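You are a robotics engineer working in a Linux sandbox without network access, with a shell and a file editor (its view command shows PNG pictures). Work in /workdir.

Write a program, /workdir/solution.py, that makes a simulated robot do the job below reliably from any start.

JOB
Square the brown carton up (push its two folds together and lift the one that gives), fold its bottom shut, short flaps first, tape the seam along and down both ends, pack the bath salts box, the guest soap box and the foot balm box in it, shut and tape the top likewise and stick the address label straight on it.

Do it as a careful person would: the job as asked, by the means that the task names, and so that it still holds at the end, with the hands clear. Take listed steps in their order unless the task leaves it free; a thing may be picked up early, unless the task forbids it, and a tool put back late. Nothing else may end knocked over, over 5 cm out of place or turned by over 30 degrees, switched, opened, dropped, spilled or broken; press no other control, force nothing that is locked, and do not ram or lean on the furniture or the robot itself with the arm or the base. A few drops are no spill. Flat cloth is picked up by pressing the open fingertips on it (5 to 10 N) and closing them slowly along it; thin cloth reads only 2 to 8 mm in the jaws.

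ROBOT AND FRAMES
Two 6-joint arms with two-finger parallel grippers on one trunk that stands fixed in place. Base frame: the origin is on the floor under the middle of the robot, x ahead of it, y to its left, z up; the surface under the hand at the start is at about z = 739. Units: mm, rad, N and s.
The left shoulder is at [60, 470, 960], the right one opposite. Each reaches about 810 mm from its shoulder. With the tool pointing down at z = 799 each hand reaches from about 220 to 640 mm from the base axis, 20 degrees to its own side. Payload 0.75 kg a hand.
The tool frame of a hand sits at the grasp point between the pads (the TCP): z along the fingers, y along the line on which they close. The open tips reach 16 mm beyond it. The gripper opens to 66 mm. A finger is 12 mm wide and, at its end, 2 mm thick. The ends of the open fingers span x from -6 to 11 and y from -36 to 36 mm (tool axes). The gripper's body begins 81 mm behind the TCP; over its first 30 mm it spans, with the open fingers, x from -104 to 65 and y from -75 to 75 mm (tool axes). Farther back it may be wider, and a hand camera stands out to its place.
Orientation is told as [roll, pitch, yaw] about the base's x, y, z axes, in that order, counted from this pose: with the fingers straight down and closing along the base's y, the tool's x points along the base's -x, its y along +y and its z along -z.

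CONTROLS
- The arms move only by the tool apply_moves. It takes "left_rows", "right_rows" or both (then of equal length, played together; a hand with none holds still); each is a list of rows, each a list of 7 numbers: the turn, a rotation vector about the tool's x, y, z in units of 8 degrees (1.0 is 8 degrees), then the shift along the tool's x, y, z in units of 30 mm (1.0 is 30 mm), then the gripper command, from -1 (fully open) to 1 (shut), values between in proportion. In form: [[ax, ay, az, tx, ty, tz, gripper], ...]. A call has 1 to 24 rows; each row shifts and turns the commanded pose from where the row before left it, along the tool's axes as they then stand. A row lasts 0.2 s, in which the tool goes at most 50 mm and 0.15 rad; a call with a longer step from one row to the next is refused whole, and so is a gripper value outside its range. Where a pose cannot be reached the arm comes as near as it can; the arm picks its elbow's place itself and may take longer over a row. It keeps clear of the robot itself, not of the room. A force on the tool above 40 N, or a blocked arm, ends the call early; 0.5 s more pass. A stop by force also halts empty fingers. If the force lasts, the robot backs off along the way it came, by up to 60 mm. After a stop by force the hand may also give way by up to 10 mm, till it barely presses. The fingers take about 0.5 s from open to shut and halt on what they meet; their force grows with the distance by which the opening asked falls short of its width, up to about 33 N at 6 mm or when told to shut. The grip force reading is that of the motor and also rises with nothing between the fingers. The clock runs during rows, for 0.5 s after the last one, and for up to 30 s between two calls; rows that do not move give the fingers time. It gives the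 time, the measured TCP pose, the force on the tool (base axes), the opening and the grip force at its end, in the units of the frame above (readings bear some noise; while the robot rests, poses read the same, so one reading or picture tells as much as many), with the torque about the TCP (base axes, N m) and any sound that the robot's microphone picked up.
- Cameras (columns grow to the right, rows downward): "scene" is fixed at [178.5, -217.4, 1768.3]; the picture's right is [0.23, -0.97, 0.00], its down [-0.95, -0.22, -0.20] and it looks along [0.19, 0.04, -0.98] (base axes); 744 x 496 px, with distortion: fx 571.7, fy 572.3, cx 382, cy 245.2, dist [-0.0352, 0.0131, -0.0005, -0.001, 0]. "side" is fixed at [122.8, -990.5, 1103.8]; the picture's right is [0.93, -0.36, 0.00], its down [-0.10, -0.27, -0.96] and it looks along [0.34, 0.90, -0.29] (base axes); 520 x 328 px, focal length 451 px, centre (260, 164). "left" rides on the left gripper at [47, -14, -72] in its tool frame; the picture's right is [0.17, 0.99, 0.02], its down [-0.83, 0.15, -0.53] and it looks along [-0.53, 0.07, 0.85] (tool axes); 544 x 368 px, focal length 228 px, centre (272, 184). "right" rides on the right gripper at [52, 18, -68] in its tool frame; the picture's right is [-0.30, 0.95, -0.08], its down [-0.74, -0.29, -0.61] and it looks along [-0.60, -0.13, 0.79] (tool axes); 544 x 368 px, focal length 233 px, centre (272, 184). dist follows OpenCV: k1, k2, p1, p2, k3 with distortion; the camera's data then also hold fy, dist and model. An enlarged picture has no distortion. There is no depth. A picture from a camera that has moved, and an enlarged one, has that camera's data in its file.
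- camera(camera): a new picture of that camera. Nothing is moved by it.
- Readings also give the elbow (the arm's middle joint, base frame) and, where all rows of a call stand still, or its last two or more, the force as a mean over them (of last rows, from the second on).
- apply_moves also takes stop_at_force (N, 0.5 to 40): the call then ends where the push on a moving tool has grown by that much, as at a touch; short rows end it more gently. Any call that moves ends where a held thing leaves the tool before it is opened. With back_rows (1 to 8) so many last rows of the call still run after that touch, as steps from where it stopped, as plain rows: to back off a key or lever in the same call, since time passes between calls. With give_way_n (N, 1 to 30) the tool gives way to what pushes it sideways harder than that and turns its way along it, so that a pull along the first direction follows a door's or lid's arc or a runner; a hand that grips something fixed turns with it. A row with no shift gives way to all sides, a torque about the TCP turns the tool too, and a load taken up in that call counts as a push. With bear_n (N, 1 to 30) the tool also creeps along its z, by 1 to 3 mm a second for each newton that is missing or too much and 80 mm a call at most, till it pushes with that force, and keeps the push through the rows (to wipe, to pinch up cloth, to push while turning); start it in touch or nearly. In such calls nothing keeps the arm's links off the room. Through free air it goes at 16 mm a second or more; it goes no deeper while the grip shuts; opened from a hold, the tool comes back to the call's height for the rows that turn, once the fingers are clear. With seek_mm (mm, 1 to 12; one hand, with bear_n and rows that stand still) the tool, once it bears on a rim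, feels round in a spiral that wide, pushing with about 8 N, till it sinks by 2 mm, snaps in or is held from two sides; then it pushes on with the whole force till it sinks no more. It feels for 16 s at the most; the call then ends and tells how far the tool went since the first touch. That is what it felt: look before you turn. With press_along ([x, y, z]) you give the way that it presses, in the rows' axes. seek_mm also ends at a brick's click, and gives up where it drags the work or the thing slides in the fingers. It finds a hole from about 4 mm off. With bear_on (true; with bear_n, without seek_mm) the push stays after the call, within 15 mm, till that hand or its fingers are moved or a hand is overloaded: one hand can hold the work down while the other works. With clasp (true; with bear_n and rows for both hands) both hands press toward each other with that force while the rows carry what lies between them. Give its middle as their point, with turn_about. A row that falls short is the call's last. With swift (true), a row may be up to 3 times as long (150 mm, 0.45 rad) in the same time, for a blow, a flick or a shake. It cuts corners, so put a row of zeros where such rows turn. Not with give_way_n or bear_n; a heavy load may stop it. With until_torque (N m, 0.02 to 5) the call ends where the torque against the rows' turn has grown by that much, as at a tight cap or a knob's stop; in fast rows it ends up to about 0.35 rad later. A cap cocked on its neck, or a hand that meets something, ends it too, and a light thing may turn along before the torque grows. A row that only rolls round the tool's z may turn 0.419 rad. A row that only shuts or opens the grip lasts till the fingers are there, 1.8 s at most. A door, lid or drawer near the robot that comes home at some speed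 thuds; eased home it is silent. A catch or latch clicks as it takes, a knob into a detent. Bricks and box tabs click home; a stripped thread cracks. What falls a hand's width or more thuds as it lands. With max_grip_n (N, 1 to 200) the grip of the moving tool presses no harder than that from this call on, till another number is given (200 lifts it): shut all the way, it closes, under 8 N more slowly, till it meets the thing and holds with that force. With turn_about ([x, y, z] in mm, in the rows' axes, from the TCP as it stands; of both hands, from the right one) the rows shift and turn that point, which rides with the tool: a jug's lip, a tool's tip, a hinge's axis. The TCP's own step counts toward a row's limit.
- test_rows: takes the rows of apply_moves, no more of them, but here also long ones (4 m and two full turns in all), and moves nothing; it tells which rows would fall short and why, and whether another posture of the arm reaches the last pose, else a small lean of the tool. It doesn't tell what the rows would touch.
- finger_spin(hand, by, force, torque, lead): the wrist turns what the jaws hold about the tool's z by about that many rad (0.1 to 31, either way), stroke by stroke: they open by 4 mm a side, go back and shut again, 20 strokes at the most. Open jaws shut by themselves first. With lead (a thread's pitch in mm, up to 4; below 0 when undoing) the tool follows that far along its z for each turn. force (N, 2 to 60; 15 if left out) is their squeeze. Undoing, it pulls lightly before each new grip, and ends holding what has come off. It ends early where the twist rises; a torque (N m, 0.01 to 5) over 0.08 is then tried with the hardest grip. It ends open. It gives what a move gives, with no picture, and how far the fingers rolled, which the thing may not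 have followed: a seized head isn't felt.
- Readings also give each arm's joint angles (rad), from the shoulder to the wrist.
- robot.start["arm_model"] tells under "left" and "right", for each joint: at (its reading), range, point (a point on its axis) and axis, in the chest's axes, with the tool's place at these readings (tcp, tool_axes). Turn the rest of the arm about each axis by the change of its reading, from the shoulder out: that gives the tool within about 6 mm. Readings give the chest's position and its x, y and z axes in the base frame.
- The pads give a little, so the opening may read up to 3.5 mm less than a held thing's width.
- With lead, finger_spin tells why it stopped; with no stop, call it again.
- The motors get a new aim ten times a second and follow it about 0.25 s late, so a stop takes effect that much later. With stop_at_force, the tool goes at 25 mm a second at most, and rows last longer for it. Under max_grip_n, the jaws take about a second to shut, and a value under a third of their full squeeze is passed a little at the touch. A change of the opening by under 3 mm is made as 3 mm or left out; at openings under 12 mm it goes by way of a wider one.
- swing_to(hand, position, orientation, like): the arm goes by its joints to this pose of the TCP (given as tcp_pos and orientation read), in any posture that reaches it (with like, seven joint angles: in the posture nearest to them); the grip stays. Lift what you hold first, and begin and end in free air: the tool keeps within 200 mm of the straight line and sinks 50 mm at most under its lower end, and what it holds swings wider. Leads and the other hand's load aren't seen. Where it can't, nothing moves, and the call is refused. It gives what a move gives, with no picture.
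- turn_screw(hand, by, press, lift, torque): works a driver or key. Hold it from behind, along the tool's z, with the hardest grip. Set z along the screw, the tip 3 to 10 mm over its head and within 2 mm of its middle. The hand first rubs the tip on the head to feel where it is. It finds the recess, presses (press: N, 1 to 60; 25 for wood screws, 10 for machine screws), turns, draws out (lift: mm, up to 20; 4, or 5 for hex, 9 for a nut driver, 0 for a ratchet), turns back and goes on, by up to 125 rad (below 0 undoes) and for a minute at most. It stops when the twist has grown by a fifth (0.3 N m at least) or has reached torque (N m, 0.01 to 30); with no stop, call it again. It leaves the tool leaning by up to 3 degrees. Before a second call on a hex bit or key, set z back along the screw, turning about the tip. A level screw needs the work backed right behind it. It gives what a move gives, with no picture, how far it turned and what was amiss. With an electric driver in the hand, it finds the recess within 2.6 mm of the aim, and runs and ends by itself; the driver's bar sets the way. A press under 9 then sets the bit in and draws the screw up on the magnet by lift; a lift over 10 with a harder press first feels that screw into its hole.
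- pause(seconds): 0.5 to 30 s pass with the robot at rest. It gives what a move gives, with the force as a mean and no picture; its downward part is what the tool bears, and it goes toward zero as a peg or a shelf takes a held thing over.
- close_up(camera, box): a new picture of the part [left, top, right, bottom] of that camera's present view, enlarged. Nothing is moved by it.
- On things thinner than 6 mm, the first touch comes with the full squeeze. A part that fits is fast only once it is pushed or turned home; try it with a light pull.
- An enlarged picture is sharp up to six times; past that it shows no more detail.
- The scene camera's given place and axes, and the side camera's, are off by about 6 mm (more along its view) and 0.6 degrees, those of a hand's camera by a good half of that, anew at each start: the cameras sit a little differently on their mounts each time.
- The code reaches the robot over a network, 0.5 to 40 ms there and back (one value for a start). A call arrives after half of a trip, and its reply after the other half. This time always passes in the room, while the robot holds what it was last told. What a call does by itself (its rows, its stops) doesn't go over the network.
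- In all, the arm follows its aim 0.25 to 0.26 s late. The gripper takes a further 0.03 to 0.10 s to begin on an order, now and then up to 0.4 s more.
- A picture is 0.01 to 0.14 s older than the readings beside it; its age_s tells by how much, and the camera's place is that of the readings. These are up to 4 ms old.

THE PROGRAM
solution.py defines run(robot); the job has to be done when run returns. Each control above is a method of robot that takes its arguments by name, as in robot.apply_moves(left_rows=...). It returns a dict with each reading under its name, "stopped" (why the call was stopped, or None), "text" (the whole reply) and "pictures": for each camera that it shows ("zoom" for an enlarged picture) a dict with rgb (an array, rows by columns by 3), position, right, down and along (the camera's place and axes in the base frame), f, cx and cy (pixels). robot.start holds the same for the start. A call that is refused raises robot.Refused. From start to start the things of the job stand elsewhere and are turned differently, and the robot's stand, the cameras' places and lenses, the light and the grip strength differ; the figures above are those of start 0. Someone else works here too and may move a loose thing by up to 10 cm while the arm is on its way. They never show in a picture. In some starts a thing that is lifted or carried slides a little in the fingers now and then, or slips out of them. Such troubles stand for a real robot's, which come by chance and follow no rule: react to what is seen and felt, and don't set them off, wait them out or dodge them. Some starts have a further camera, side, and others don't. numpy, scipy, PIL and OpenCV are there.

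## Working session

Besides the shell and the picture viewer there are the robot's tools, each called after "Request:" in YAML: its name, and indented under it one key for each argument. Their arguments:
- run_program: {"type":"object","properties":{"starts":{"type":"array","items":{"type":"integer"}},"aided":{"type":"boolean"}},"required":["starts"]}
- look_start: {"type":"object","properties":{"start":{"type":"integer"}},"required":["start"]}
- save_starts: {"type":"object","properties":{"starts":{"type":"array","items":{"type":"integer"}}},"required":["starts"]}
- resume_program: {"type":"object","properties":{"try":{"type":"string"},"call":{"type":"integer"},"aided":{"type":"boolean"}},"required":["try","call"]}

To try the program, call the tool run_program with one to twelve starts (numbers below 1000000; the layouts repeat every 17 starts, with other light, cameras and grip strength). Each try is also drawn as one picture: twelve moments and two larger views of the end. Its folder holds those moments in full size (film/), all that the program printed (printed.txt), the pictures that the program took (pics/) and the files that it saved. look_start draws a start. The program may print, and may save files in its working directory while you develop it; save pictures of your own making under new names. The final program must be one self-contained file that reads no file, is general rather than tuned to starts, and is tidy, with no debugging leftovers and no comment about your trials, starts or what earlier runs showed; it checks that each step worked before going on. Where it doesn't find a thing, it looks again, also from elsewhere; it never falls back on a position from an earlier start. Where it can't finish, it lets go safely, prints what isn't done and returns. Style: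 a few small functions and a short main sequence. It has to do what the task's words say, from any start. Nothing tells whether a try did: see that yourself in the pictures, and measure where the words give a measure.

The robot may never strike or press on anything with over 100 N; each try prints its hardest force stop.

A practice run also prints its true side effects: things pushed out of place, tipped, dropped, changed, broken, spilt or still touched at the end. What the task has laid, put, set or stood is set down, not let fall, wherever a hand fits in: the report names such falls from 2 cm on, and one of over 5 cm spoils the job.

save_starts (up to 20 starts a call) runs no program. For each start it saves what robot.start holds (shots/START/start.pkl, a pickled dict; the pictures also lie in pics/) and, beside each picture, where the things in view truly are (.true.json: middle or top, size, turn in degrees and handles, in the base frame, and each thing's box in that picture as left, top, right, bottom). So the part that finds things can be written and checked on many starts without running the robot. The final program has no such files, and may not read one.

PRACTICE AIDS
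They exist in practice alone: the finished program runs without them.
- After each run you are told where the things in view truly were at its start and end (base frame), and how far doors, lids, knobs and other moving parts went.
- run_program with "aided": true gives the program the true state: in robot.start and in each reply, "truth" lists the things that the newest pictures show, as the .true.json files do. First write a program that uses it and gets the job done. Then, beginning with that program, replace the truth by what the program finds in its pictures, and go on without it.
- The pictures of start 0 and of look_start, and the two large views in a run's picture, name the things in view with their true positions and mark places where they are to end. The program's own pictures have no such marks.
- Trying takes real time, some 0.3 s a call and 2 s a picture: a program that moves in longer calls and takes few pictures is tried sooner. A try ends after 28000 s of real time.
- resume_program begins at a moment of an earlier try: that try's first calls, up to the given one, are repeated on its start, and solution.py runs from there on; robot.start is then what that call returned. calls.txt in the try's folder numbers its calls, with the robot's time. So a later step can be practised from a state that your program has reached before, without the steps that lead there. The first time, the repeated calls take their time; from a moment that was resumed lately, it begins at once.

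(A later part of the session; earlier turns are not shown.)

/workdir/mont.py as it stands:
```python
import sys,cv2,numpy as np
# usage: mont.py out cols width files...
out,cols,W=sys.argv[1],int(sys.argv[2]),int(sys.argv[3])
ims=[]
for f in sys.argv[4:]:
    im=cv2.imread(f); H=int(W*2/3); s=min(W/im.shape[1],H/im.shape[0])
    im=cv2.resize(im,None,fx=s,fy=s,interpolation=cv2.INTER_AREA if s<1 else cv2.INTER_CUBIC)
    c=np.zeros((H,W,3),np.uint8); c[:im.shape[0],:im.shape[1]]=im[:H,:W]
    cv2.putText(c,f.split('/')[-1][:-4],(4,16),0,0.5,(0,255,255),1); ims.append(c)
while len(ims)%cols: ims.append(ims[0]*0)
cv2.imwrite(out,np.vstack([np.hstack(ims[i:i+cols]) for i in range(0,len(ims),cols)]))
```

View /workdir/runs/121_start56/film.png

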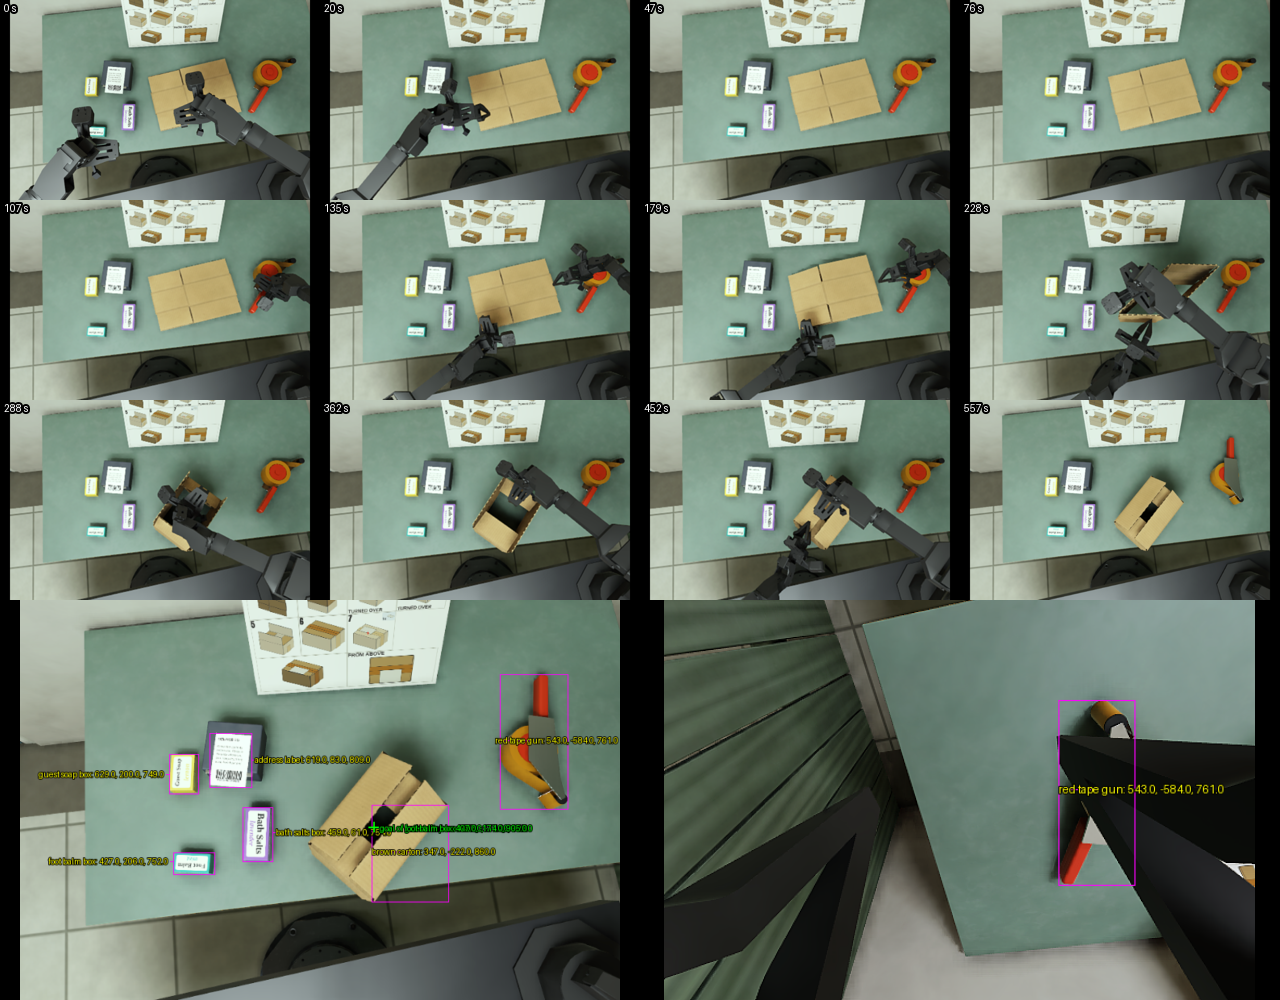

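```bash
cd /workdir; tail -32 runs/121_start56/calls.txt | cut -c1-260; ls runs/121_start56/pics | tail -12; cat src/i_tape.py
```

```text
261 505.7 s apply_moves
262 510.8 s apply_moves
263 511.6 s apply_moves
264 512.5 s apply_moves
265 513.9 s apply_moves
266 515.0 s apply_moves
267 520.1 s apply_moves
268 520.9 s swing_to
269 521.6 s swing_to
270 521.6 s close_up
271 526.9 s apply_moves
272 527.8 s apply_moves
273 529.5 s apply_moves
274 530.5 s apply_moves
275 531.4 s apply_moves
276 531.4 s close_up
277 531.7 s close_up
278 531.8 s close_up
279 534.4 s apply_moves
280 534.4 s camera
281 536.9 s apply_moves
282 538.4 s apply_moves
283 538.4 s camera
284 540.0 s apply_moves
285 543.7 s apply_moves
286 543.7 s camera
287 547.5 s apply_moves
288 548.4 s apply_moves
289 549.3 s apply_moves
290 550.6 s apply_moves
291 551.8 s apply_moves
292 557.2 s apply_moves
318_zoom.json
318_zoom.png
319_zoom.json
319_zoom.png
320_zoom.json
320_zoom.png
323_right.json
323_right.png
326_right.json
326_right.png
329_right.json
329_right.png


# ---------------------------------------------------------------- taping

ORIGIN = np.zeros(3), np.eye(3)
HANDLE, NOSE, DROOP = np.array([-46, -18, -3]), np.array([154, -51, -29]), 42
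END, TOP = LONG / 2 + CARD + 12, HALF_HEIGHT[0] + CARD + 12


def gun_grasp(gun, tilt, twist=0):
    return gun[0] + gun[1] @ HANDLE, gun[1] @ leaning(heading(twist), tilt, 180)


USUAL_HOLD = shifted(gun_grasp(ORIGIN, DROOP + 7), [-9, 0, -7])  # it sags a little once it hangs free


def gun_lift(gun, tilt, twist, slid):
    """The hand's path from above the handle on; the gun turns in a light grip while its nose rests on the table.

    The farther it has slid in the fingers, the steeper it hangs."""
    grasp = shifted(gun_grasp(gun, tilt, twist), -slid * gun[1][:, 0])
    path = [shifted(grasp, -70 * grasp[1][:, 2]), grasp]
    for t, lift in (0.5, 0), (1, 0), (1, 90 - 0.7 * slid):
        lean = tilt + t * (min(tilt, 6) - tilt)
        place = gun[0] + gun[1] @ (NOSE + about_y(t * (DROOP + slid / 2.5 - lean)) @ (HANDLE - slid * X - NOSE)) + lift * Z
        beyond = max(0, norm((place - SHOULDER["right"])[:2]) - 560 + lift / 3)
        path.append((place - t * beyond * outward("right", place), gun_grasp(gun, lean, twist)[1]))
    return path


def plan_lift(cell, gun, slid=0):
    def margins(path):
        yield from cell.margins("right", path, cell.obstacles("gun", "trunk"))
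        yield gap(hand_blocks("right", path[1]), TRUNK) - 18

    return best((gun_lift(gun, tilt, twist, slid) for tilt in (0, 10, 20, 28, 36, -12, -24) for twist in (0, 7, -7, 14, -14)),
                margins, 8, "grasp the tape gun")


def pick_gun(cell):
    at_home = cell.gun is cell.gun_home and bool(cell.solids["gun"])
    for again in range(6):
        if again or not cell.solids["gun"]:
            cell.park("right")
            cell.see_gun()
            cell.gun_home = cell.gun if at_home else cell.gun_home
        before, path = cell.gun, plan_lift(cell, cell.gun)
        cell.reach(right=path, right_width=66, height=1000)
        if (seen := refind_gun(cell.eyes.look("right"), cell.gun)) or again % 2:
            cell.say("gun", seen and (before[1].T @ (seen[0] - before[0]), rotvec(seen[1] @ before[1].T)[2]), refind_gun.dbg[1] * 100)  # DEV
            path = [carried(pose, before, seen or before) for pose in path]
            cell.arrive(right=path[1], speed=80)
            cell.jaws(right=0, force=12, rest=5)
            cell.gun_hold, cell.solids["gun"], at_home = USUAL_HOLD, [], False
            if cell.move(right=path[2:4], speed=80) and cell.jaws(right=0) and cell.move(right=path[4]) and 18 < cell.width("right") < 26:
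                cell.push["right"] = 4.3 * Z
                return
            cell.jaws(right=66)
            cell.move(right=path[4])
    raise Failed("the tape gun could not be picked up")


def put_gun(cell, place, slid=6):
    """Lay the gun down, nose first."""
    path = plan_lift(cell, place, slid)[::-1]
    cell.reach(right=path, height=min(1080, cell.aim["right"][0][2] + 60))
    cell.arrive(right=shifted(path[1], 10 * Z), within=4)
    cell.push["right"] = 0 * Z
    cell.move(right=path[1:4], speed=60)
    cell.jaws(right=66)
    cell.move(right=path[4])
    cell.gun, cell.solids["gun"] = place, gun_blocks(place)


@persistent
def move_gun(cell, place):
    pick_gun(cell)
    put_gun(cell, place)
    cell.park()


def return_gun(cell):
    """See to it that the gun lies where it was found."""
    for _ in range(4):
        cell.see_gun()
        cell.say("gun lies", cell.gun_home[1].T @ (cell.gun[0] - cell.gun_home[0]), rotvec(cell.gun[1] @ cell.gun_home[1].T)[2])  # DEV
        if norm(cell.gun[0] - cell.gun_home[0]) < 32 and norm(rotvec(cell.gun[1] @ cell.gun_home[1].T)) < 18:
            return
        move_gun(cell, cell.gun_home)
    raise Failed("the tape gun does not lie in its place")


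def clear_gun(cell, needed):
    """Lay the gun aside for the time being, if it lies where room is needed."""
    def margins(place):
        yield gap(gun_blocks(place), needed) - 10
        yield gap(gun_blocks(place), cell.obstacles("gun")) - 10
        yield norm((place[0] + place[1] @ HANDLE - SHOULDER["right"])[:2]) - 250
        yield 620 - norm((place[0] + place[1] @ HANDLE - SHOULDER["right"])[:2])

    if gap(cell.solids["gun"], needed) < 5:
        shifts = sorted(itertools.product(range(-60, 61, 20), range(0, -221, -20), [0]), key=norm)
        move_gun(cell, best((shifted(cell.gun_home, by) for by in shifts), margins, 15, "lay the tape gun aside"))


def gun_at(carton, along, height, lean, aside=0):
    """The upright gun with its roller at a place by the seam; the lean is positive with the handle ahead."""
    bend = max(lean, 0) / 14  # leaning ahead, it bends the wrist aside
    R = about_z(carton.yaw) @ about_y(-lean) @ turn(X, bend) @ np.column_stack([-Z, X, -Y])
    return carton.at(along, aside + 2 * bend, height) - R @ ROLLER, R


def holding(cell, gun):
    """The pose of the right hand that brings the gun in it into a pose."""
    return carried(cell.gun_hold, ORIGIN, gun)


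def see_held_gun(cell):
    """How the gun sits in the fingers; None if that is far from how it was gripped."""
    hand, before = cell.pose("right"), cell.gun_hold
    extent = corners(gun_blocks(carried(ORIGIN, before, hand)))
    view = cell.eyes.look("scene", np.r_[extent + [40, 40, 0], extent - [40, 40, 0]])
    mask, arms = view.mask(AMBER) | view.mask(RED), view.hiding

    def hold(x):
        return before[0] + x[:3], turn(x[3:], 1) @ before[1]

    def scenery(x):
        gun = carried(ORIGIN, hold(x), hand)
        view.hiding = arms + [block(*gun, [-30, -62, -30], [150, 35, -26])]  # its side plate
        handle, tape = gun_blocks(gun)[0], block(gun[0] + gun[1] @ ROLLER, gun[1] @ about_z(117), [0, 11, -24], [100, 12, 24])
        return [(view, view.pose, [handle, tape] + disc(gun, ROLL, 53, -24, 24, 9) + disc(gun, ROLLER, 12, -24, 24, 4), mask)]

    x, seen = max((fit(scenery, [0, 0, 0, 0, droop, 0], [5, 1.5, 4, 1, 8, 1], (20, 8, 4)) for droop in (0, -8, 8)),
                  key=lambda result: result[1][0])
    cell.dbg = view, scenery(x)[0][2], mask  # DEV
    cell.say("hold", x, seen * 100)  # DEV
    return hold(x) if seen[0] > 0.3 and x[0] > -18 and abs(x[4]) < 15 else None


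def roller_path(cell, steps):
    return [holding(cell, gun_at(cell.carton, *step)) for step in steps]


READY = [(END + 22, TOP, -25), (END + 22, 30, -36)]
DABS = [(END - overlap, height + rise, -44) for height in (10, 29, 48) for overlap, rise in ((-2, 6), (30, 0))]
UP_AND_OVER = [(END - 20, 60, -46), (END - 16, TOP + 6, -46), (END - 15, TOP + 18, -38), (94, TOP + 10, -20),
               (92, TOP - 15, -12, -9), (40, TOP - 15, 0, -10)]
ALONG = [(-20, TOP - 15, 12, -10), (-70, TOP - 15, 22, -8)]
OVER = [(-108, TOP - 15, 40, -5), (-END - 4, TOP - 8, 54, -3), (-END - 12, TOP - 8, 56, -3), (-END - 4, 40, 61, -3)]
DOWNWARD = [(-END - 4, 44), (-END + 24, 45), (-END + 28, 34), (-END + 29, 24), (-END + 30, 14)]


def steady_pose(carton):
    """The left hand on the far flap, beside the gun's way."""
    return tips_at(carton.at(0, 52, HALF_HEIGHT[0] + CARD), leaning(heading(carton.yaw - 42), 64))


def roll(cell, steps, speed=50):
    """Run the roller through places by the seam. Tells what was heard."""
    cell.sounds.clear()
    cell.trace = lambda i: [(np.array(steps[i]), cell.carton.axes.T @ (T[0] + T[1] @ ROLLER - tcarton(cell)[0]), cell.carton.axes.T @ rotvec(T[1] @ gun_at(cell.carton, *steps[i])[1].T), "M", 10 * cell.carton.axes[:, 1] @ cell.now["right_moment"], steps[i][0] - roller_place(cell)[0]) for T in [tgun(cell)]][0]  # DEV
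    if not cell.move(right=roller_path(cell, steps), speed=speed):
        raise Mishap("the tape gun was stopped on its way")
    return cell.sounds


def roller_place(cell):
    gun = carried(ORIGIN, cell.gun_hold, cell.pose("right"))
    return cell.carton.axes.T @ (gun[0] + gun[1] @ ROLLER - cell.carton.middle)


def feel_top(cell):
    """Correct the height of the gun in the fingers while its roller stands on the carton."""
    cell.say("felt", roller_place(cell) - TOP * Z)  # DEV
    cell.gun_hold = shifted(cell.gun_hold, (roller_place(cell)[2] - TOP) * carried(ORIGIN, cell.gun_hold, cell.pose("right"))[1][2])


def lift_left_hand(cell):
    if cell.push["left"].any():
        cell.bear("left", 0)
        cell.shift(40 * Z)
        cell.grip["left"] = 1
        cell.move(shifted(steady_pose(cell.carton), 40 * Z + 130 * heading(cell.carton.yaw + 135)))


def tape_up_and_along(cell):
    """Dab a strip onto the right end wall and draw it along the seam."""
    roll(cell, DABS + UP_AND_OVER)
    lift_left_hand(cell)
    feel_top(cell)
    roll(cell, ALONG)


def steady_carton(cell):
    steady = steady_pose(cell.carton)
    steady = shifted(steady, max(0, stretch("left", steady) - 584) * (cell.carton.axes @ [-1, 0.3, 0]))
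    cell.move(shifted(steady, 25 * Z))
    cell.settle(shifted(steady, 25 * Z), within=4)
    cell.move(cell.leading("left", shifted(steady, -2 * Z)), speed=60)
    cell.bear("left", 11)


def flattest(cell, along, height, aside):
    """A step with the gun as flat as there is room for; the flatter it lies, the less its push pries the jaws open."""
    steps = [(along, height, lean, aside) for lean in range(74, 59, -2)]
    return next((step for step, pose in zip(steps, roller_path(cell, steps))
                 if gap(hand_blocks("right", pose), TRUNK) > 18 and stretch("right", pose) < 562), steps[-1])


def tape_down_and_cut(cell):
    """Roll the strip down the left end wall, twice over, and tip the gun till its blade cuts."""
    roll(cell, OVER)
    if roller_place(cell)[2] > 45:  # it still hangs on the edge
        roll(cell, [(-END - 24, TOP, 52), (-END - 16, 40, 58), OVER[-1]])
    roll(cell, [flattest(cell, *step, aside) for aside in (-10, 3) for step in DOWNWARD])
    for lean in 46, 40, 34:
        if "snap" in roll(cell, [(*DOWNWARD[-1], lean)]):
            break


def withdraw_gun(cell):
    along, _, height = np.clip(roller_place(cell) * [1.35, 1, 1], -150, 150)
    roll(cell, [(along, height + 6, -along / 4.5), (along, TOP + 40, -along / 5)])
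    lift_left_hand(cell)
    cell.park("left")
    roll(cell, [(x, TOP + 50, -x / 10) for x in (max(along, 0), 90)], 150)
    if not cell.holds_gun():
        raise Mishap("the tape gun slipped out of the fingers")
    put_gun(cell, cell.gun_home if cell.carton.flaps[4] else cell.gun)


def fetch_gun(cell):
    pick_gun(cell)
    cell.reach(right=roller_path(cell, READY + UP_AND_OVER + ALONG + OVER), height=1080)
    cell.gun_hold = see_held_gun(cell)
    if not cell.gun_hold:
        way = outward("right", cell.gun[0])
        put_gun(cell, (np.r_[SHOULDER["right"][:2], cell.gun[0][2]] + 435 * way, about_z(bearing(way))), 80)
        raise Mishap("the tape gun slid in the fingers")


def tape_seam(cell):
    """Fetch the gun, tape the seam that the left hand holds shut, and lay the gun down again."""
    fetch_gun(cell)
    cell.bear("left", 14)  # any stop of an arm has taken the load off
    with contextlib.suppress(Mishap):
        tape_up_and_along(cell)
        steady_carton(cell)
        tape_down_and_cut(cell)
    withdraw_gun(cell)


def tape_shows(view, carton, places):
    """For places (along, height) on the tape's way, whether they are of another tint than the card beside them, or gleam."""
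    rgb = sample(view.rgb, view.pixels(np.array([[carton.at(x, y, z) for y in (-11, -6, 6, 11, -48, -40, 40, 48)] for x, z in places])))
    tape, card = np.median(rgb[:, :4], axis=1) + 0.01, np.median(rgb[:, 4:], axis=1) + 0.01
    tint, gleam = tape[:, 2] / tape[:, 0] - card[:, 2] / card[:, 0], tape[:, 0] - card[:, 0]
    tape_shows.dbg, tape_shows.gleam = 100 * tint, 100 * gleam  # DEV
    return (np.abs(tint) > 0.08) | (gleam > np.where(np.array(places)[:, 1] > 50, 0.045, 0.07))


def is_taped(cell):
    """Look whether the tape runs along the seam and down both ends."""
    cell.park()
    carton = see_standing(cell)
    shown = [tape_shows(cell.eyes.around(carton.middle, 170), carton, [(x, TOP - 14) for x in range(-100, 101, 10)]).mean()]
    cell.say("tape", tape_shows.dbg.round())  # DEV
    cell.reach(eased("left", tips_at(carton.at(-200, 0, 70), leaning(heading(carton.yaw - 15), 30))),
               eased("right", tips_at(carton.at(175, 0, 70), leaning(-carton.axes[:, 0], 35, 180))), left_width=66, right_width=66, height=1000)
    for hand, end in ("left", -1), ("right", 1):
        shown.append(tape_shows(cell.eyes.look(hand), carton, [(end * (END - 12), z) for z in range(23, 44, 5)]).mean())
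        cell.say("tape", tape_shows.dbg.round())  # DEV
    cell.park()
    cell.say("shown", shown)  # DEV
    return min(shown) > 0.8
```

```bash
cd /workdir; cat src/b_arms.py src/e_cell.py src/m_main.py
```

```text
# ---------------------------------------------------------------- moving

DOWN = np.diag([-1.0, 1, -1])
STIFFNESS = np.array([43, 265, 227, 60, 37, 10.4])
SENSE = {"left": np.array([-1, 1, 1, -1, 1, -1]), "right": np.ones(6)}


class Arms:
    """Moves the two hands and keeps the books on what they were last told."""

    def __init__(self, robot):
        self.robot, self.now, self.sounds = robot, robot.start, []
        self.grip, self.push = {h: -1.0 for h in HANDS}, {h: 0 * Z for h in HANDS}
        self.offsets = {h: np.zeros(6) for h in HANDS}
        self.aim, self.sent, self.rising, self.unsure = {}, {}, {}, set()
        self.take_stock(*HANDS)

    def call(self, control, **arguments):
        reply = getattr(self.robot, control)(**arguments)
        if "left_tcp_pos" in reply:
            self.now = reply
        self.sounds += re.findall(r"rip|snap|thud", " ".join(re.findall(r"heard.*", reply["text"])))
        return reply

    def take_stock(self, *hands):
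        for hand in hands:
            self.aim[hand], self.rising[hand] = self.pose(hand), 0
            self.sent[hand] = self.reading(hand) if self.push[hand][2] < 0 else self.as_read(hand, [self.aim[hand]])[0]
        self.unsure.update(hands)

    def reading(self, hand):
        R = Rotation.from_euler("xyz", self.now[hand + "_orientation"]).as_matrix()
        return np.array(self.now[hand + "_tcp_pos"]), R @ DOWN

    def joints(self, hand):
        q = np.degrees(self.now[hand + "_joint angles"])[[0, 1, 3, 4, 5, 6]]
        return q * SENSE[hand] + self.offsets[hand]

    def pose(self, hand):
        return nudged(hand, self.reading(hand), self.joints(hand) - self.offsets[hand], self.offsets[hand])

    def tips(self, hand):
        return tips_of(self.pose(hand))

    def width(self, hand):
        return self.now[hand + "_grip_width"]

    def as_read(self, hand, way):
        """What the arm has to be told in order to go truly through these poses."""
        joints, told = [self.joints(hand)], []
        for pose in [self.aim[hand]] + way:
            joints.append(joints[-1] if (q := nearest(hand, pose, joints[-1])) is None else q)
        for pose, before, q in zip(way, joints[1:], joints[2:]):
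            self.rising[hand] = np.clip(self.rising[hand] + (before - q) / 0.15, 0, 1)
            lead = friction_lead(hand, q, self.rising[hand], self.push[hand][2]) + force_lead(hand, q, self.push[hand])
            told.append(nudged(hand, pose, q, lead - self.offsets[hand]))
        return told

    def play(self, ways, **options):
        """Send lists of poses, a row for each. Tells whether all of them were run."""
        count = max(map(len, ways.values()))
        told = {h: [self.sent[h]] + self.as_read(h, w + w[-1:] * (count - len(w))) for h, w in ways.items()}
        parts = [max(row_count(w[i], w[i + 1], 49, 8.5) for w in told.values()) for i in range(count)]
        told = {h: w[:1] + [between(a, b, (k + 1) / n) for a, b, n in zip(w, w[1:], parts) for k in range(n)]
                for h, w in told.items()}
        for i in range(0, sum(parts), 24):
            rows = {h + "_rows": [np.r_[rotvec(a[1].T @ b[1]) / 8, a[1].T @ (b[0] - a[0]) / 30, self.grip[h]].tolist()
                                  for a, b in zip(w[i:i + 24], w[i + 1:])] for h, w in told.items()}
            reply = self.call("apply_moves", **rows, **options)
            short = re.search(r"(left|right) hand out of reach.*?row (\d+)", reply["text"])
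            self.sent.update({h: w[i + int(short[2]) if short else min(i + 24, sum(parts))] for h, w in told.items()})
            if reply["stopped"] or short:
                self.aim.update({h: self.pose(h) for h in ways})
                self.take_stock(*(HANDS if reply["stopped"] else [short[1]]))
                if (lost := re.search(r"(left|right) hand.{0,20} left the tool", reply["text"])) and self.grip[lost[1]] == 1:
                    raise Mishap("a thing slipped out of the fingers")
                return False
        self.aim.update({h: w[-1] for h, w in ways.items()})
        if "bear_n" in options:
            self.take_stock(*ways)
        return True

    def move(self, left=None, right=None, speed=150, rest=0, **options):
        """Take one hand or both in straight lines through a pose or a list of poses."""
        paths = as_paths(left, right)
        ways = {h: [self.aim[h]] for h in paths}
        for i in range(max(map(len, paths.values()))):
            legs = {h: (ways[h][-1], p[min(i, len(p) - 1)]) for h, p in paths.items()}
            n = max(row_count(a, b, speed / 5, min(8, speed / 15)) for a, b in legs.values())
            for h, (a, b) in legs.items():
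                ways[h] += [between(a, b, k / n) for k in range(1, n + 1)]
        return self.play({h: w[1:] + w[-1:] * rest for h, w in ways.items()}, **options)

    def shift(self, left=None, right=None, **options):
        return self.move(**{h: shifted(self.aim[h], by) for h, by in zip(HANDS, (left, right))
                            if by is not None}, **options)

    def settle(self, left=None, right=None, within=2.0, pressing=np.zeros(3), tries=4, **options):
        """Aim past what the soft joints leave undone till the hands are as wanted, but for the way they press."""
        goals = {h: p[0] for h, p in as_paths(left, right).items()}
        for _ in range(tries):
            lags = {h: (np.eye(3) - np.outer(pressing, pressing)) @ (p - self.pose(h)[0]) for h, (p, _) in goals.items()}
            fixes = {h: (self.aim[h][0] + lag * min(1, 25 / norm(lag)), goals[h][1] @ self.pose(h)[1].T @ self.aim[h][1])
                     for h, lag in lags.items() if norm(lag) > within}
            if not fixes or not self.move(**fixes, **options):
                break

    def arrive(self, left=None, right=None, within=2.0, **options):
        """Move, and settle on the last poses."""
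        if not self.move(left, right, **options):
            raise Mishap("an arm was stopped on its way")
        self.settle(**{h: path[-1] for h, path in as_paths(left, right).items()}, within=within)

    def leading(self, hand, pose):
        """A pose plus the lead by which the aim now runs ahead of the hand."""
        p, R = self.pose(hand)
        return pose[0] + self.aim[hand][0] - p, self.aim[hand][1] @ R.T @ pose[1]

    def track(self, left=None, right=None, speed=100):
        """Follow paths under load, pose by pose, making up for what the joints give."""
        paths = as_paths(left, right)
        return all(self.move(**{h: self.leading(h, pose) for h, pose in zip(paths, poses)}, speed=speed)
                   for poses in zip(*paths.values()))

    def bear(self, hand, force):
        """Press straight down where the hand touches, or with 0 stop doing so."""
        before = self.push[hand]
        for share in 0.5, 1:
            self.push[hand] = before + share * (-force * Z - before)
            self.play({hand: [self.aim[hand]] * 2})

    def jaws(self, rest=3, force=200, **widths):
        self.grip.update({h: 1 - w / 33 for h, w in widths.items()})
        return self.play({h: [self.aim[h]] * (1 + rest) for h in widths}, max_grip_n=force)

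    def swing_to(self, hand, q):
        """Go by the joints to a posture close by; this also settles any doubt about the arm's aim."""
        (p, R), = self.as_read(hand, [forward(hand, q)])
        with contextlib.suppress(self.robot.Refused):
            reply = self.call("swing_to", hand=hand, position=p.tolist(), orientation=Rotation.from_matrix(R @ DOWN).as_euler("xyz").tolist(),
                              like=np.insert(np.radians(q - self.offsets[hand]) * SENSE[hand], 2, 0).tolist())
            self.aim[hand], self.sent[hand] = forward(hand, q), (p, R)
            self.unsure.discard(hand)
            self.take_stock(*HANDS * bool(reply["stopped"]))

    def reach(self, left=None, right=None, height=1060, **widths):
        """Go through free air to where paths begin, in postures that suit the whole paths."""
        self.grip.update({h[:-6]: 1 - w / 33 for h, w in widths.items()})
        goals = {h: best_posture(h, path) for h, path in as_paths(left, right).items()}
        if min(room for _, room in goals.values()) < 0:
            raise Failed("a place is out of reach")

        def way(hand):
            return swing(hand, self.joints(hand), goals[hand][0], height, self.push[hand].any())

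        for _ in range(3):
            if self.play({h: [forward(h, q) for q in way(h) + [goals[h][0]] * 2] for h in goals}):
                for hand in self.unsure & set(goals):
                    self.swing_to(hand, goals[hand][0])
                return
            for hand in goals:
                if abs(self.joints(hand)[4]) < 12:  # rows can't steer a straight wrist
                    self.swing_to(hand, next(q for q in way(hand) if abs(q[4]) >= min(20, abs(goals[hand][0][4]))))
        raise Mishap("an arm was stopped on its way")


def friction_lead(hand, q, rising, load):
    """Degrees by which the joints' aims have to run ahead, by what they bear and the way that each last turned."""
    elbow = 60 * cos(q[1]) + 300 * sin(q[1])
    levers = elbow + 300 * sin(q[1] + q[2]) + (forward(hand, q)[0] - SHOULDER[hand]) @ heading(q[0]) / 2
    strain = np.array([1, (levers + elbow) / 1000, (levers - 1.5 * elbow) / 450, 1, 1, 1])
    return (strain * ([0.12, -0.35, 0.05, 0.1, 0.12, 0.1] - rising * [0.24, 1.65, 0.7, 0.2, 0.4, 0.2])
            - load * rising * [0, 0.1, 0, 0, 0, 0])


def force_lead(hand, q, force):
    """Degrees by which the soft joints' aims have to run ahead for the hand to exert a force."""
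    levers = np.array([forward(hand, q + e)[0] - forward(hand, q - e)[0] for e in np.eye(6) / 2]) if force.any() else np.zeros((6, 3))
    return np.degrees(np.degrees(levers) @ force / 1000 / STIFFNESS)


def swing(hand, q, goal, height, loaded):
    """Postures that lead up, across and down from one to another, turning the wrist while high."""
    far, pace = (460, 0.5) if loaded else (500, 1)
    way, ends = [q], [forward(hand, q)[0], forward(hand, goal)[0]]
    high = [SHOULDER[hand] + outward(hand, p) * np.clip(norm((p - SHOULDER[hand])[:2]), 330, far)
            + Z * (max(height, p[2]) - SHOULDER[hand][2]) for p in ends]
    for point, wrist in (high[0], q[3:]), (high[1], goal[3:]), (ends[1], goal[3:]):
        p, w = forward(hand, q)[0], q[3:].copy()
        steps = np.linspace(0, 1, int(max(norm(point - p) / 10, np.abs(wrist - w).sum() / 3)) + 2)[1:]
        steerable = np.cumsum((np.abs(w[1] + steps * (wrist[1] - w[1])) > 20) + 0.001)
        for t, twist in zip(steps, steerable / steerable[-1]):
            q = place_with_wrist(hand, np.r_[q[:3], w + [twist, t, t] * (wrist - w)], p + t * (point - p))
            way.append(q)
    return thinned(hand, way + [goal], pace)


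def as_paths(left, right):
    return {h: [p] if isinstance(p, tuple) else list(p) for h, p in zip(HANDS, (left, right)) if p is not None}


def thinned(hand, way, pace):
    """As few postures of a fine path as a row's limits allow."""
    kept = way[:1]
    for q, ahead in zip(way, way[1:]):
        if row_count(forward(hand, kept[-1]), forward(hand, ahead), 46 * pace, 8 * pace) > 1 or np.abs(ahead - kept[-1]).max() > 14 * pace:
            kept.append(q)
    return kept[1:] + way[-1:]


def row_count(a, b, step, angle):
    return int(max(norm(b[0] - a[0]) / step, norm(rotvec(a[1].T @ b[1])) / angle)) + 1



# ---------------------------------------------------------------- the robot at its table

LOOKOUTS = ("left", 400), ("left", 150), ("right", -200), ("right", -470), ("right", -700)


def best(options, margins, enough, what):
    """The first option whose margins (mm or degrees) are all enough, else the one with the widest."""
    widest, choice = -np.inf, None
    for option in options:
        least = np.inf
        for margin in margins(option):
            least = min(least, margin)
            if least <= widest:
                break
        if least > widest:
            widest, choice = least, option
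        if widest >= enough:
            break
    if widest < -5:
        raise NoRoom(f"there is no room to {what}")
    return choice


class Cell(Arms):
    """The arms, their eyes and what has been seen."""

    def __init__(self, robot):
        super().__init__(robot)
        self.eyes, self.table, self.edges = Eyes(self), TABLE, None
        self.flat = self.carton = self.gun = self.gun_home = self.gun_hold = self.label = self.workplace = None
        self.solids = {"trunk": TRUNK}

    def obstacles(self, *but):
        return [b for name, blocks in self.solids.items() if name not in but for b in blocks]

    def on_table(self, point):
        return min(inward @ point - distance for inward, distance in self.edges)

    def margins(self, hand, path, obstacles, width=66):
        """The room that a hand has on a path: in its joints, to the obstacles and over the table."""
        yield best_posture(hand, path)[1] + 5
        for pose in path:
            blocks = hand_blocks(hand, pose, width)
            yield min(gap(blocks, obstacles), min(c[2] - np.abs(R[2]) @ h for c, R, h in blocks[8:]) - self.table + 5)

    def park(self, *hands):
        if goals := {h: PARK[h] for h in hands or HANDS if norm(self.aim[h][0] - PARK[h][0]) > 1}:
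            self.reach(**goals)

    def seek(self, what, finder, near, radius):
        """Look for a thing; failing that, again with the free arms out of the way, then with their cameras."""
        found, free = finder(self.eyes.around(near, radius)), [hand for hand in HANDS if not self.push[hand].any()]
        if found is None and free:
            self.park(*free)
            found = finder(self.eyes.around(near, radius + 120))
        for hand, y in sorted(LOOKOUTS, key=lambda lookout: abs(lookout[1] - near[1])):
            if found is None and hand in free:
                self.reach(**{hand: tips_at([np.clip(near[0] - 130, 300, 420), y, 1040], DOWN)})
                found = finder(self.eyes.look(hand))
                self.park(hand)
        if found is None:
            raise Failed(f"the {what} is not to be seen")
        return found

    def see_box(self, name):
        near, radius = (self.solids[name][0][0], 200) if self.solids.get(name) else (np.array([450, 110, self.table]), 340)
        self.solids[name] = [self.seek(name + " box", lambda v: find_box(v, name, self.table), near, radius)]
        return self.solids[name][0]

    def see_gun(self):
        near, radius = (self.gun[0], 260) if self.solids.get("gun") else (np.array([520, -520, self.table]), 360)
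        self.gun = self.seek("tape gun", lambda v: find_gun(v, self.table), near, radius)
        self.solids["gun"] = gun_blocks(self.gun)

    def holds(self, hand):
        return self.grip[hand] == 1 and self.width(hand) > 1

    def holds_gun(self):
        return self.holds("right") and self.solids.get("gun") == []

    def see_label(self, near, radius):
        self.label = self.seek("address label", lambda v: find_label(v, self.table + 75), near, radius)
        self.solids["feeder"] = [block(*self.label, [-33, -60, -75], [85, 60, 0]), label_block(self.label)]


def survey(cell):
    """Calibrate arms and cameras on the flat carton, then find everything else."""
    cameras = {h: (R.T @ (eye - p), R.T @ axes) for h in HANDS
               for (p, R), (eye, axes) in [(cell.pose(h), View(cell.robot.start["pictures"][h], 1).pose)]}
    cell.park()
    whole = cell.eyes.look()
    flat = cell.seek("flat carton", lambda v: find_flat(v, TABLE), np.array([450, -230, TABLE]), 380)
    middle = lying(*flat[:2], TABLE, flat[2]).middle
    views = [cell.eyes.around(middle, 250)]
    for hand in HANDS:
        for q in viewpoints(hand, cameras[hand], middle, cell.joints(hand)):
            cell.reach(**{hand: forward(hand, q)}, height=980)
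            views.append(cell.eyes.look(hand))
        cell.park(hand)
    cell.flat, cell.table = calibrate(cell, cell.eyes, views, flat)
    whole.pose = corrected(whole, cell.eyes.mount["scene"], None)
    cell.edges, cell.solids["leaflet"] = find_table(whole, cell.table), find_leaflet(whole, cell.table)
    cell.see_gun()
    cell.gun_home = cell.gun
    cell.see_label(np.array([560, 120, cell.table]), 300)
    for name in BOXES:
        cell.see_box(name)


def let_go(cell):
    """Set down what the hands hold and take them out of the way."""
    cell.bear("left", 0)
    if cell.holds_gun():
        with contextlib.suppress(Mishap):
            put_gun(cell, cell.gun)
    cell.push["right"] = 0 * Z
    for hand in filter(cell.holds, HANDS):
        cell.shift(**{hand: (cell.table + 10 - cell.tips(hand)[2]) * Z}, stop_at_force=12)
    cell.jaws(left=66, right=66)
    cell.shift(70 * Z, 70 * Z)
    cell.park()


def persistent(step):
    """Makes a step, which has to begin with a look at its things, start anew after a mishap."""
    def repeated(cell, *arguments):
        for _ in range(4):
            try:
                return step(cell, *arguments)
            except Mishap:
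                cell.say("MISHAP", step.__name__, traceback.format_exc().split("\n")[-2], re.findall(r", in (\w+)", traceback.format_exc())[1:])  # DEV
                let_go(cell)
        return step(cell, *arguments)

    return repeated


# ---------------------------------------------------------------- the job

@persistent
def shut_and_tape(cell):
    hold_shut(cell)
    tape_seam(cell)
    if not is_taped(cell):
        raise Mishap("the tape does not cover the seam and both ends")


def seal(cell):
    fold_flaps(cell)
    shut_and_tape(cell)


def run(robot):
    cell = Cell(robot)
    steps = [(survey, "finding the things"), (square_up, "squaring the carton up"), (seal, "shutting and taping the bottom"),
             (turn_over, "turning the carton over"), (pack, "packing the boxes"), (seal, "shutting and taping the top"),
             (stick_label, "sticking the label on"), (return_gun, "putting the tape gun back")]
    try:
        while steps:
            steps[0][0](cell)
            cell.park()
            del steps[0]
    except (Failed, robot.Refused) as reason:
        with contextlib.suppress(Failed, robot.Refused):
            let_go(cell)
        print(f"Stopped because {reason}. Not done: {', '.join(what for _, what in steps)}.")
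```

```bash
cd /workdir; sed -n 240,275p runs/121_start56/calls.txt | cut -c1-200 | paste - - -; ls runs/121_start56/pics/*.png | tail -12; ls runs/121_start56/film; python3 mont.py w/a.png 3 520 $(ls runs/121_start56/pics/*.png | tail -9 | head -6)
```

```text
240 462.7 s apply_moves	241 465.0 s apply_moves	242 470.7 s apply_moves
243 471.8 s apply_moves	244 471.8 s close_up	245 472.2 s close_up
246 477.6 s apply_moves	247 478.5 s apply_moves	248 480.2 s apply_moves
249 481.1 s apply_moves	250 482.0 s apply_moves	251 482.0 s close_up
252 487.8 s apply_moves	253 489.2 s apply_moves	254 489.2 s camera
255 490.8 s apply_moves	256 491.5 s apply_moves	257 495.2 s apply_moves
258 497.7 s apply_moves	259 499.0 s apply_moves	260 500.3 s apply_moves
261 505.7 s apply_moves	262 510.8 s apply_moves	263 511.6 s apply_moves
264 512.5 s apply_moves	265 513.9 s apply_moves	266 515.0 s apply_moves
267 520.1 s apply_moves	268 520.9 s swing_to	269 521.6 s swing_to
270 521.6 s close_up	271 526.9 s apply_moves	272 527.8 s apply_moves
273 529.5 s apply_moves	274 530.5 s apply_moves	275 531.4 s apply_moves
runs/121_start56/pics/269_zoom.png
runs/121_start56/pics/284_zoom.png
runs/121_start56/pics/285_zoom.png
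runs/121_start56/pics/292_zoom.png
runs/121_start56/pics/295_right.png
runs/121_start56/pics/312_zoom.png
runs/121_start56/pics/318_zoom.png
runs/121_start56/pics/319_zoom.png
runs/121_start56/pics/320_zoom.png
runs/121_start56/pics/323_right.png
runs/121_start56/pics/326_right.png
runs/121_start56/pics/329_right.png
00_0s.png
01_20s.png
02_47s.png
03_76s.png
04_107s.png
05_135s.png
06_179s.png
07_228s.png
08_288s.png
09_362s.png
10_452s.png
11_557s.png
```

View /workdir/w/a.png

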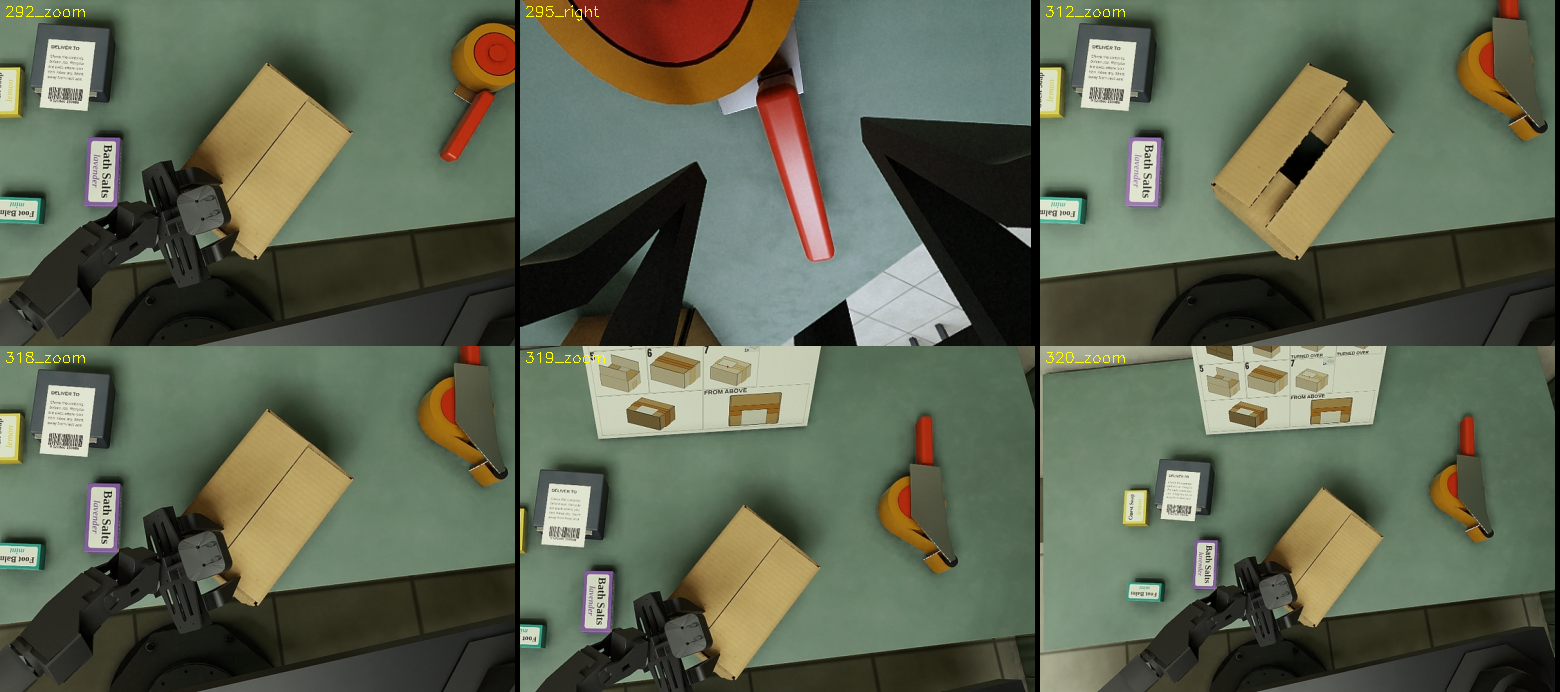

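View /workdir/runs/121_start53/film.png

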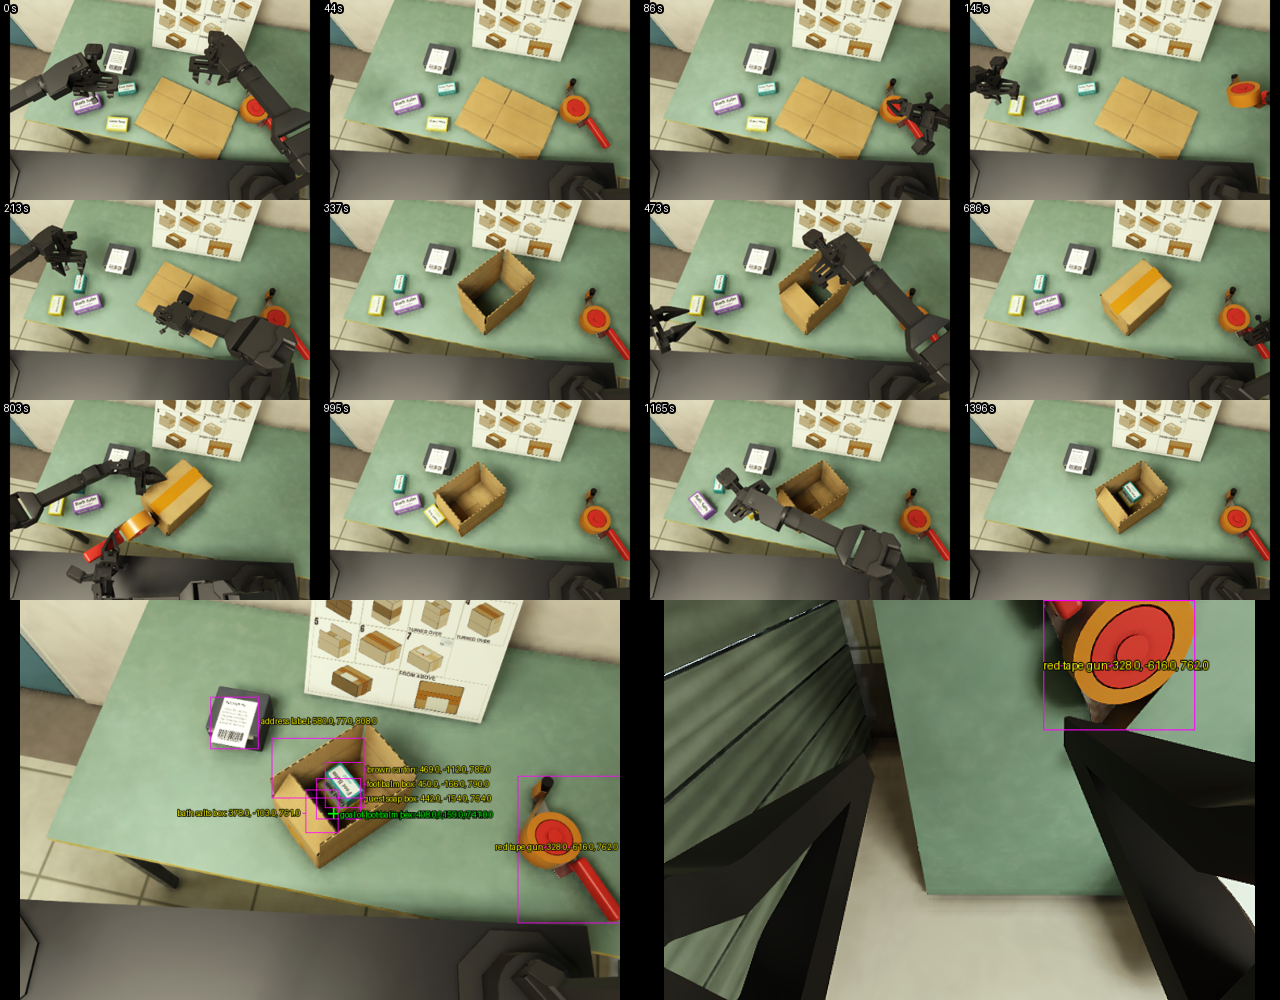

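```bash
cd /workdir; cat src/k_pack.py src/f_boxes.py
```

```text
# ---------------------------------------------------------------- packing

# For each box: where its bottom is let go (along, across, up), and how it is gripped (ahead of its middle, deep, tilt).
# The bath salts lie on the other two, so that the ends stay free for the short flaps to swing in.
STOWAGE = {"guest soap": ((-30, 25, 17), (10, 12, 25)),
           "foot balm": ((29, 24, 15), (10, 15, 25)),
           "bath salts": ((4, 6, 48), (15, 20, 15))}


def packing_grasp(name, box):
    (middle, R, half), (ahead, deep, tilt) = box, STOWAGE[name][1]
    return tips_at(middle + R @ [ahead, 0, half[2] - deep], leaning(R[:, 0], tilt))


def turned_away(box):
    """The same box with its x pointing away from the right shoulder."""
    return box[0], box[1] @ about_z(180 * (box[1][:, 0] @ outward("right", box[0]) < 0)), box[2]


def packing_margins(cell, name, box):
    grasp = packing_grasp(name, turned_away(box))
    yield 592 - stretch("right", shifted(grasp, 110 * Z))
    yield gap(body_blocks("right", grasp), cell.solids["carton"]) - 18
    yield from cell.margins("right", [shifted(grasp, 110 * Z), grasp], cell.obstacles(name))


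def stowing_path(carton, name, half):
    """The right hand's way down between the flaps with a box, leaning toward the middle."""
    along, across, up = STOWAGE[name][0]
    grasp, axes = packing_grasp(name, (*ORIGIN, half)), carton.axes @ about_y(-along / 5) @ about_z(90)
    return [carried(grasp, ORIGIN, (carton.at(along, y, z + half[2] - HALF_HEIGHT[0] - CARD / 2), axes))
            for y, z in ((0, 205), (across / 2, 160), (across, 115), (across, up))]


def is_packed(cell, name):
    """Whether a box shows in the carton. A part of it will do, unless its colour is near that of the card."""
    carton, colour = keep_in_place(cell), BOXES[name][0]
    cell.solids["carton"], view = carton.blocks(), cell.eyes.around(carton.middle, 170)
    inside = view.pixels(carton.middle + np.mgrid[-90:91:2, -70:71:2, :1].T[0] @ carton.axes.T)
    if abs(colour[0] - BROWN[0]) > 90 and sample(view.mask(colour), inside).mean() > 0.012:
        return True
    return (np.abs(carton.axes.T @ (cell.see_box(name)[0] - carton.middle))[:2] < [LONG / 2, WIDE / 2]).all()


def hand_over(cell, name):
    """Bring a box within the right hand's reach with the left one, which sets others aside if they take up the room."""
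    spots = sorted(itertools.product(range(260, 520, 15), range(-10, 170, 15), range(-45, 31, 15)),
                   key=lambda s: norm(np.subtract(s, [335, 80, -15])))
    spots = [(x, y, bearing(outward("right", np.array([x, y, 0]))) + askew + end) for x, y, askew in spots for end in (0, 180)]
    for again in range(5):
        if min(packing_margins(cell, name, cell.solids[name][0])) > (-3 if again else 5):
            return
        if again:
            clear_boxes(cell, [block(cell.table * Z, np.eye(3), [300, 20, 0], [430, 150, 60])], name)
        with contextlib.suppress(NoRoom):
            move_box(cell, name, spots, [], lambda spot: packing_margins(cell, name, spot))
        cell.park("left")
        cell.see_box(name)
    raise Failed(f"the {name} box is out of reach")


@persistent
def pack_box(cell, name):
    """Put a box in with the right hand; if that is stopped on the way, it takes the box back."""
    if is_packed(cell, name):
        return
    hand_over(cell, name)
    box, (grasp, _) = pick_box(cell, "right", name, lambda box: [packing_grasp(name, turned_away(box))] * 2)
    above, path = shifted(grasp, 200 * Z - 30 * outward("right", box[0])), stowing_path(cell.carton, name, box[2])
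    cell.move(right=above)
    cell.reach(right=path, height=1030)
    cell.settle(right=path[0])
    cell.trace = lambda i: [cell.carton.axes.T @ (p - cell.carton.middle) + 52.4 * Z for p in (cell.tips("right"), np.array(cell.truth[name + " box"]["centre"]))] + [cell.truth[name + " box"].get("tilt"), cell.truth[name + " box"]["n"], cell.now["right_force"]]  # DEV
    if cell.move(right=[cell.leading("right", pose) for pose in path[1:]], speed=70):
        cell.jaws(right=min(cell.width("right") + 9, 66))
        cell.move(right=path[::-1], speed=100)
    else:
        cell.move(right=path[0], speed=100)
        cell.reach(right=[above, grasp], height=1030)
        lower_box(cell, "right", grasp)
        cell.move(right=above)
    if not is_packed(cell, name):
        raise Mishap(f"the {name} box is not in the carton")


def pack(cell):
    for name in STOWAGE:
        pack_box(cell, name)
        cell.solids[name] = []
    cell.solids["carton"] = []


# ---------------------------------------------------------------- moving the boxes

BOX_GRIP = 12


def box_grasp(box, tilt, roll, side):
    """Fingers across a box, leaning along it by tilt. If they also lean sideways, they draw it out till they are upright."""
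    middle, R, half = box
    tips, axes = middle + (half[2] - 20) * Z, leaning(R[:, 0], tilt, roll)
    return [tips_at(tips, turn(R[:, 0], side) @ axes), tips_at(tips - 60 * sin(side) * R[:, 1], axes)]


def carried(pose, old, new):
    """Where a pose gets to that rides along with a thing."""
    R = new[1] @ old[1].T
    return new[0] + R @ (pose[0] - old[0]), R @ pose[1]


def grasps(box):
    return [box_grasp(box, tilt, roll, side) for side in (0, 10, -10, 18, -18) for tilt in (0, 15, -15, 30, -30) for roll in (0, 180)]


def pick_box(cell, hand, name, plan):
    """Lift a box. plan(box) gives the hand's path, from the grasp and the pose to lift from on; the box as last seen and that path are returned."""
    for again in range(6):
        before, box = cell.solids[name], cell.see_box(name)
        grasp = plan(box)[0]
        cell.reach(**{hand: [shifted(grasp, 70 * Z), grasp], hand + "_width": 66}, height=980)
        box = refind_box(cell.eyes.look(hand), name, box, cell.table) or (again and norm(box[0] - before[0][0]) < 2 and box)
        if box:
            path = plan(box)
            if norm(rotvec(path[0][1].T @ grasp[1])) > 20:
                cell.reach(**{hand: [shifted(path[0], 70 * Z), path[0]]}, height=900)
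            cell.arrive(**{hand: shifted(path[0], 32 * Z)})
            cell.arrive(**{hand: path[0]}, speed=80)
            cell.jaws(force=BOX_GRIP, rest=5, **{hand: 0})
            cell.solids[name] = []
            cell.move(**{hand: [shifted(cell.leading(hand, path[1]), h * Z) for h in (0, 0, 0, 110)]})
            if cell.width(hand) > 1.5 * box[2][1]:
                return box, path
            cell.solids[name] = [box]
            cell.jaws(**{hand: 66})
        cell.park(hand)
    raise Failed(f"the {name} box could not be picked up")


def lower_box(cell, hand, pose):
    """Set a held box down where the hand has this pose, and let go."""
    cell.arrive(**{hand: shifted(pose, 14 * Z)}, within=3)
    for _ in range(3):
        height = cell.pose(hand)[0][2]
        cell.shift(**{hand: -min(height - pose[0][2] + 5, 16) * Z}, speed=40)
        if cell.pose(hand)[0][2] < pose[0][2] + 1 or height - cell.pose(hand)[0][2] < 1:
            break
    cell.jaws(**{hand: 66})


@persistent
def move_box(cell, name, spots, keep_clear, also=lambda spot: ()):
    """Carry a box with the left hand to the best of some places (x, y, yaw)."""
    others, chosen = cell.obstacles(name), {}

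    def plan(box):
        def place_margins(spot):
            yield min(map(cell.on_table, corners([spot]))) / 2 + 10
            yield gap([spot], others + keep_clear) - 15
            yield from also(spot)
            yield from cell.margins("left", [shifted(carried(grasp[1], drawn, spot), h * Z) for h in (110, 0)], others)

        grasp = best(grasps(box), lambda g: cell.margins("left", [shifted(g[0], 70 * Z), g[0], shifted(g[1], 110 * Z)], others), 7, f"grasp the {name} box")
        drawn = shifted(box, tips_of(grasp[1]) - tips_of(grasp[0]))
        chosen["spot"] = best(((np.array([x, y, box[0][2]]), about_z(yaw), box[2]) for x, y, yaw in spots),
                              place_margins, 12, f"put the {name} box")
        return grasp + [carried(grasp[1], drawn, chosen["spot"])]

    cell.park("right")
    place = pick_box(cell, "left", name, plan)[1][2]
    cell.reach([shifted(place, 110 * Z), place], height=900)
    lower_box(cell, "left", place)
    cell.shift(90 * Z)
    cell.solids[name] = [chosen["spot"]]


def clear_boxes(cell, needed, *but):
    """Set aside the boxes that stand where room is needed."""
    spots = sorted(itertools.product(range(260, 600, 20), range(120, 460, 20), range(0, 360, 45)),
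                   key=lambda s: np.hypot(s[0] - 380, s[1] - 250))
    for name in sorted(filter(cell.solids.get, BOXES), key=lambda name: -cell.solids[name][0][0][1]):
        for _ in range(3):
            if name not in but and gap(cell.solids[name], needed) < 15:
                move_box(cell, name, spots, needed)
```

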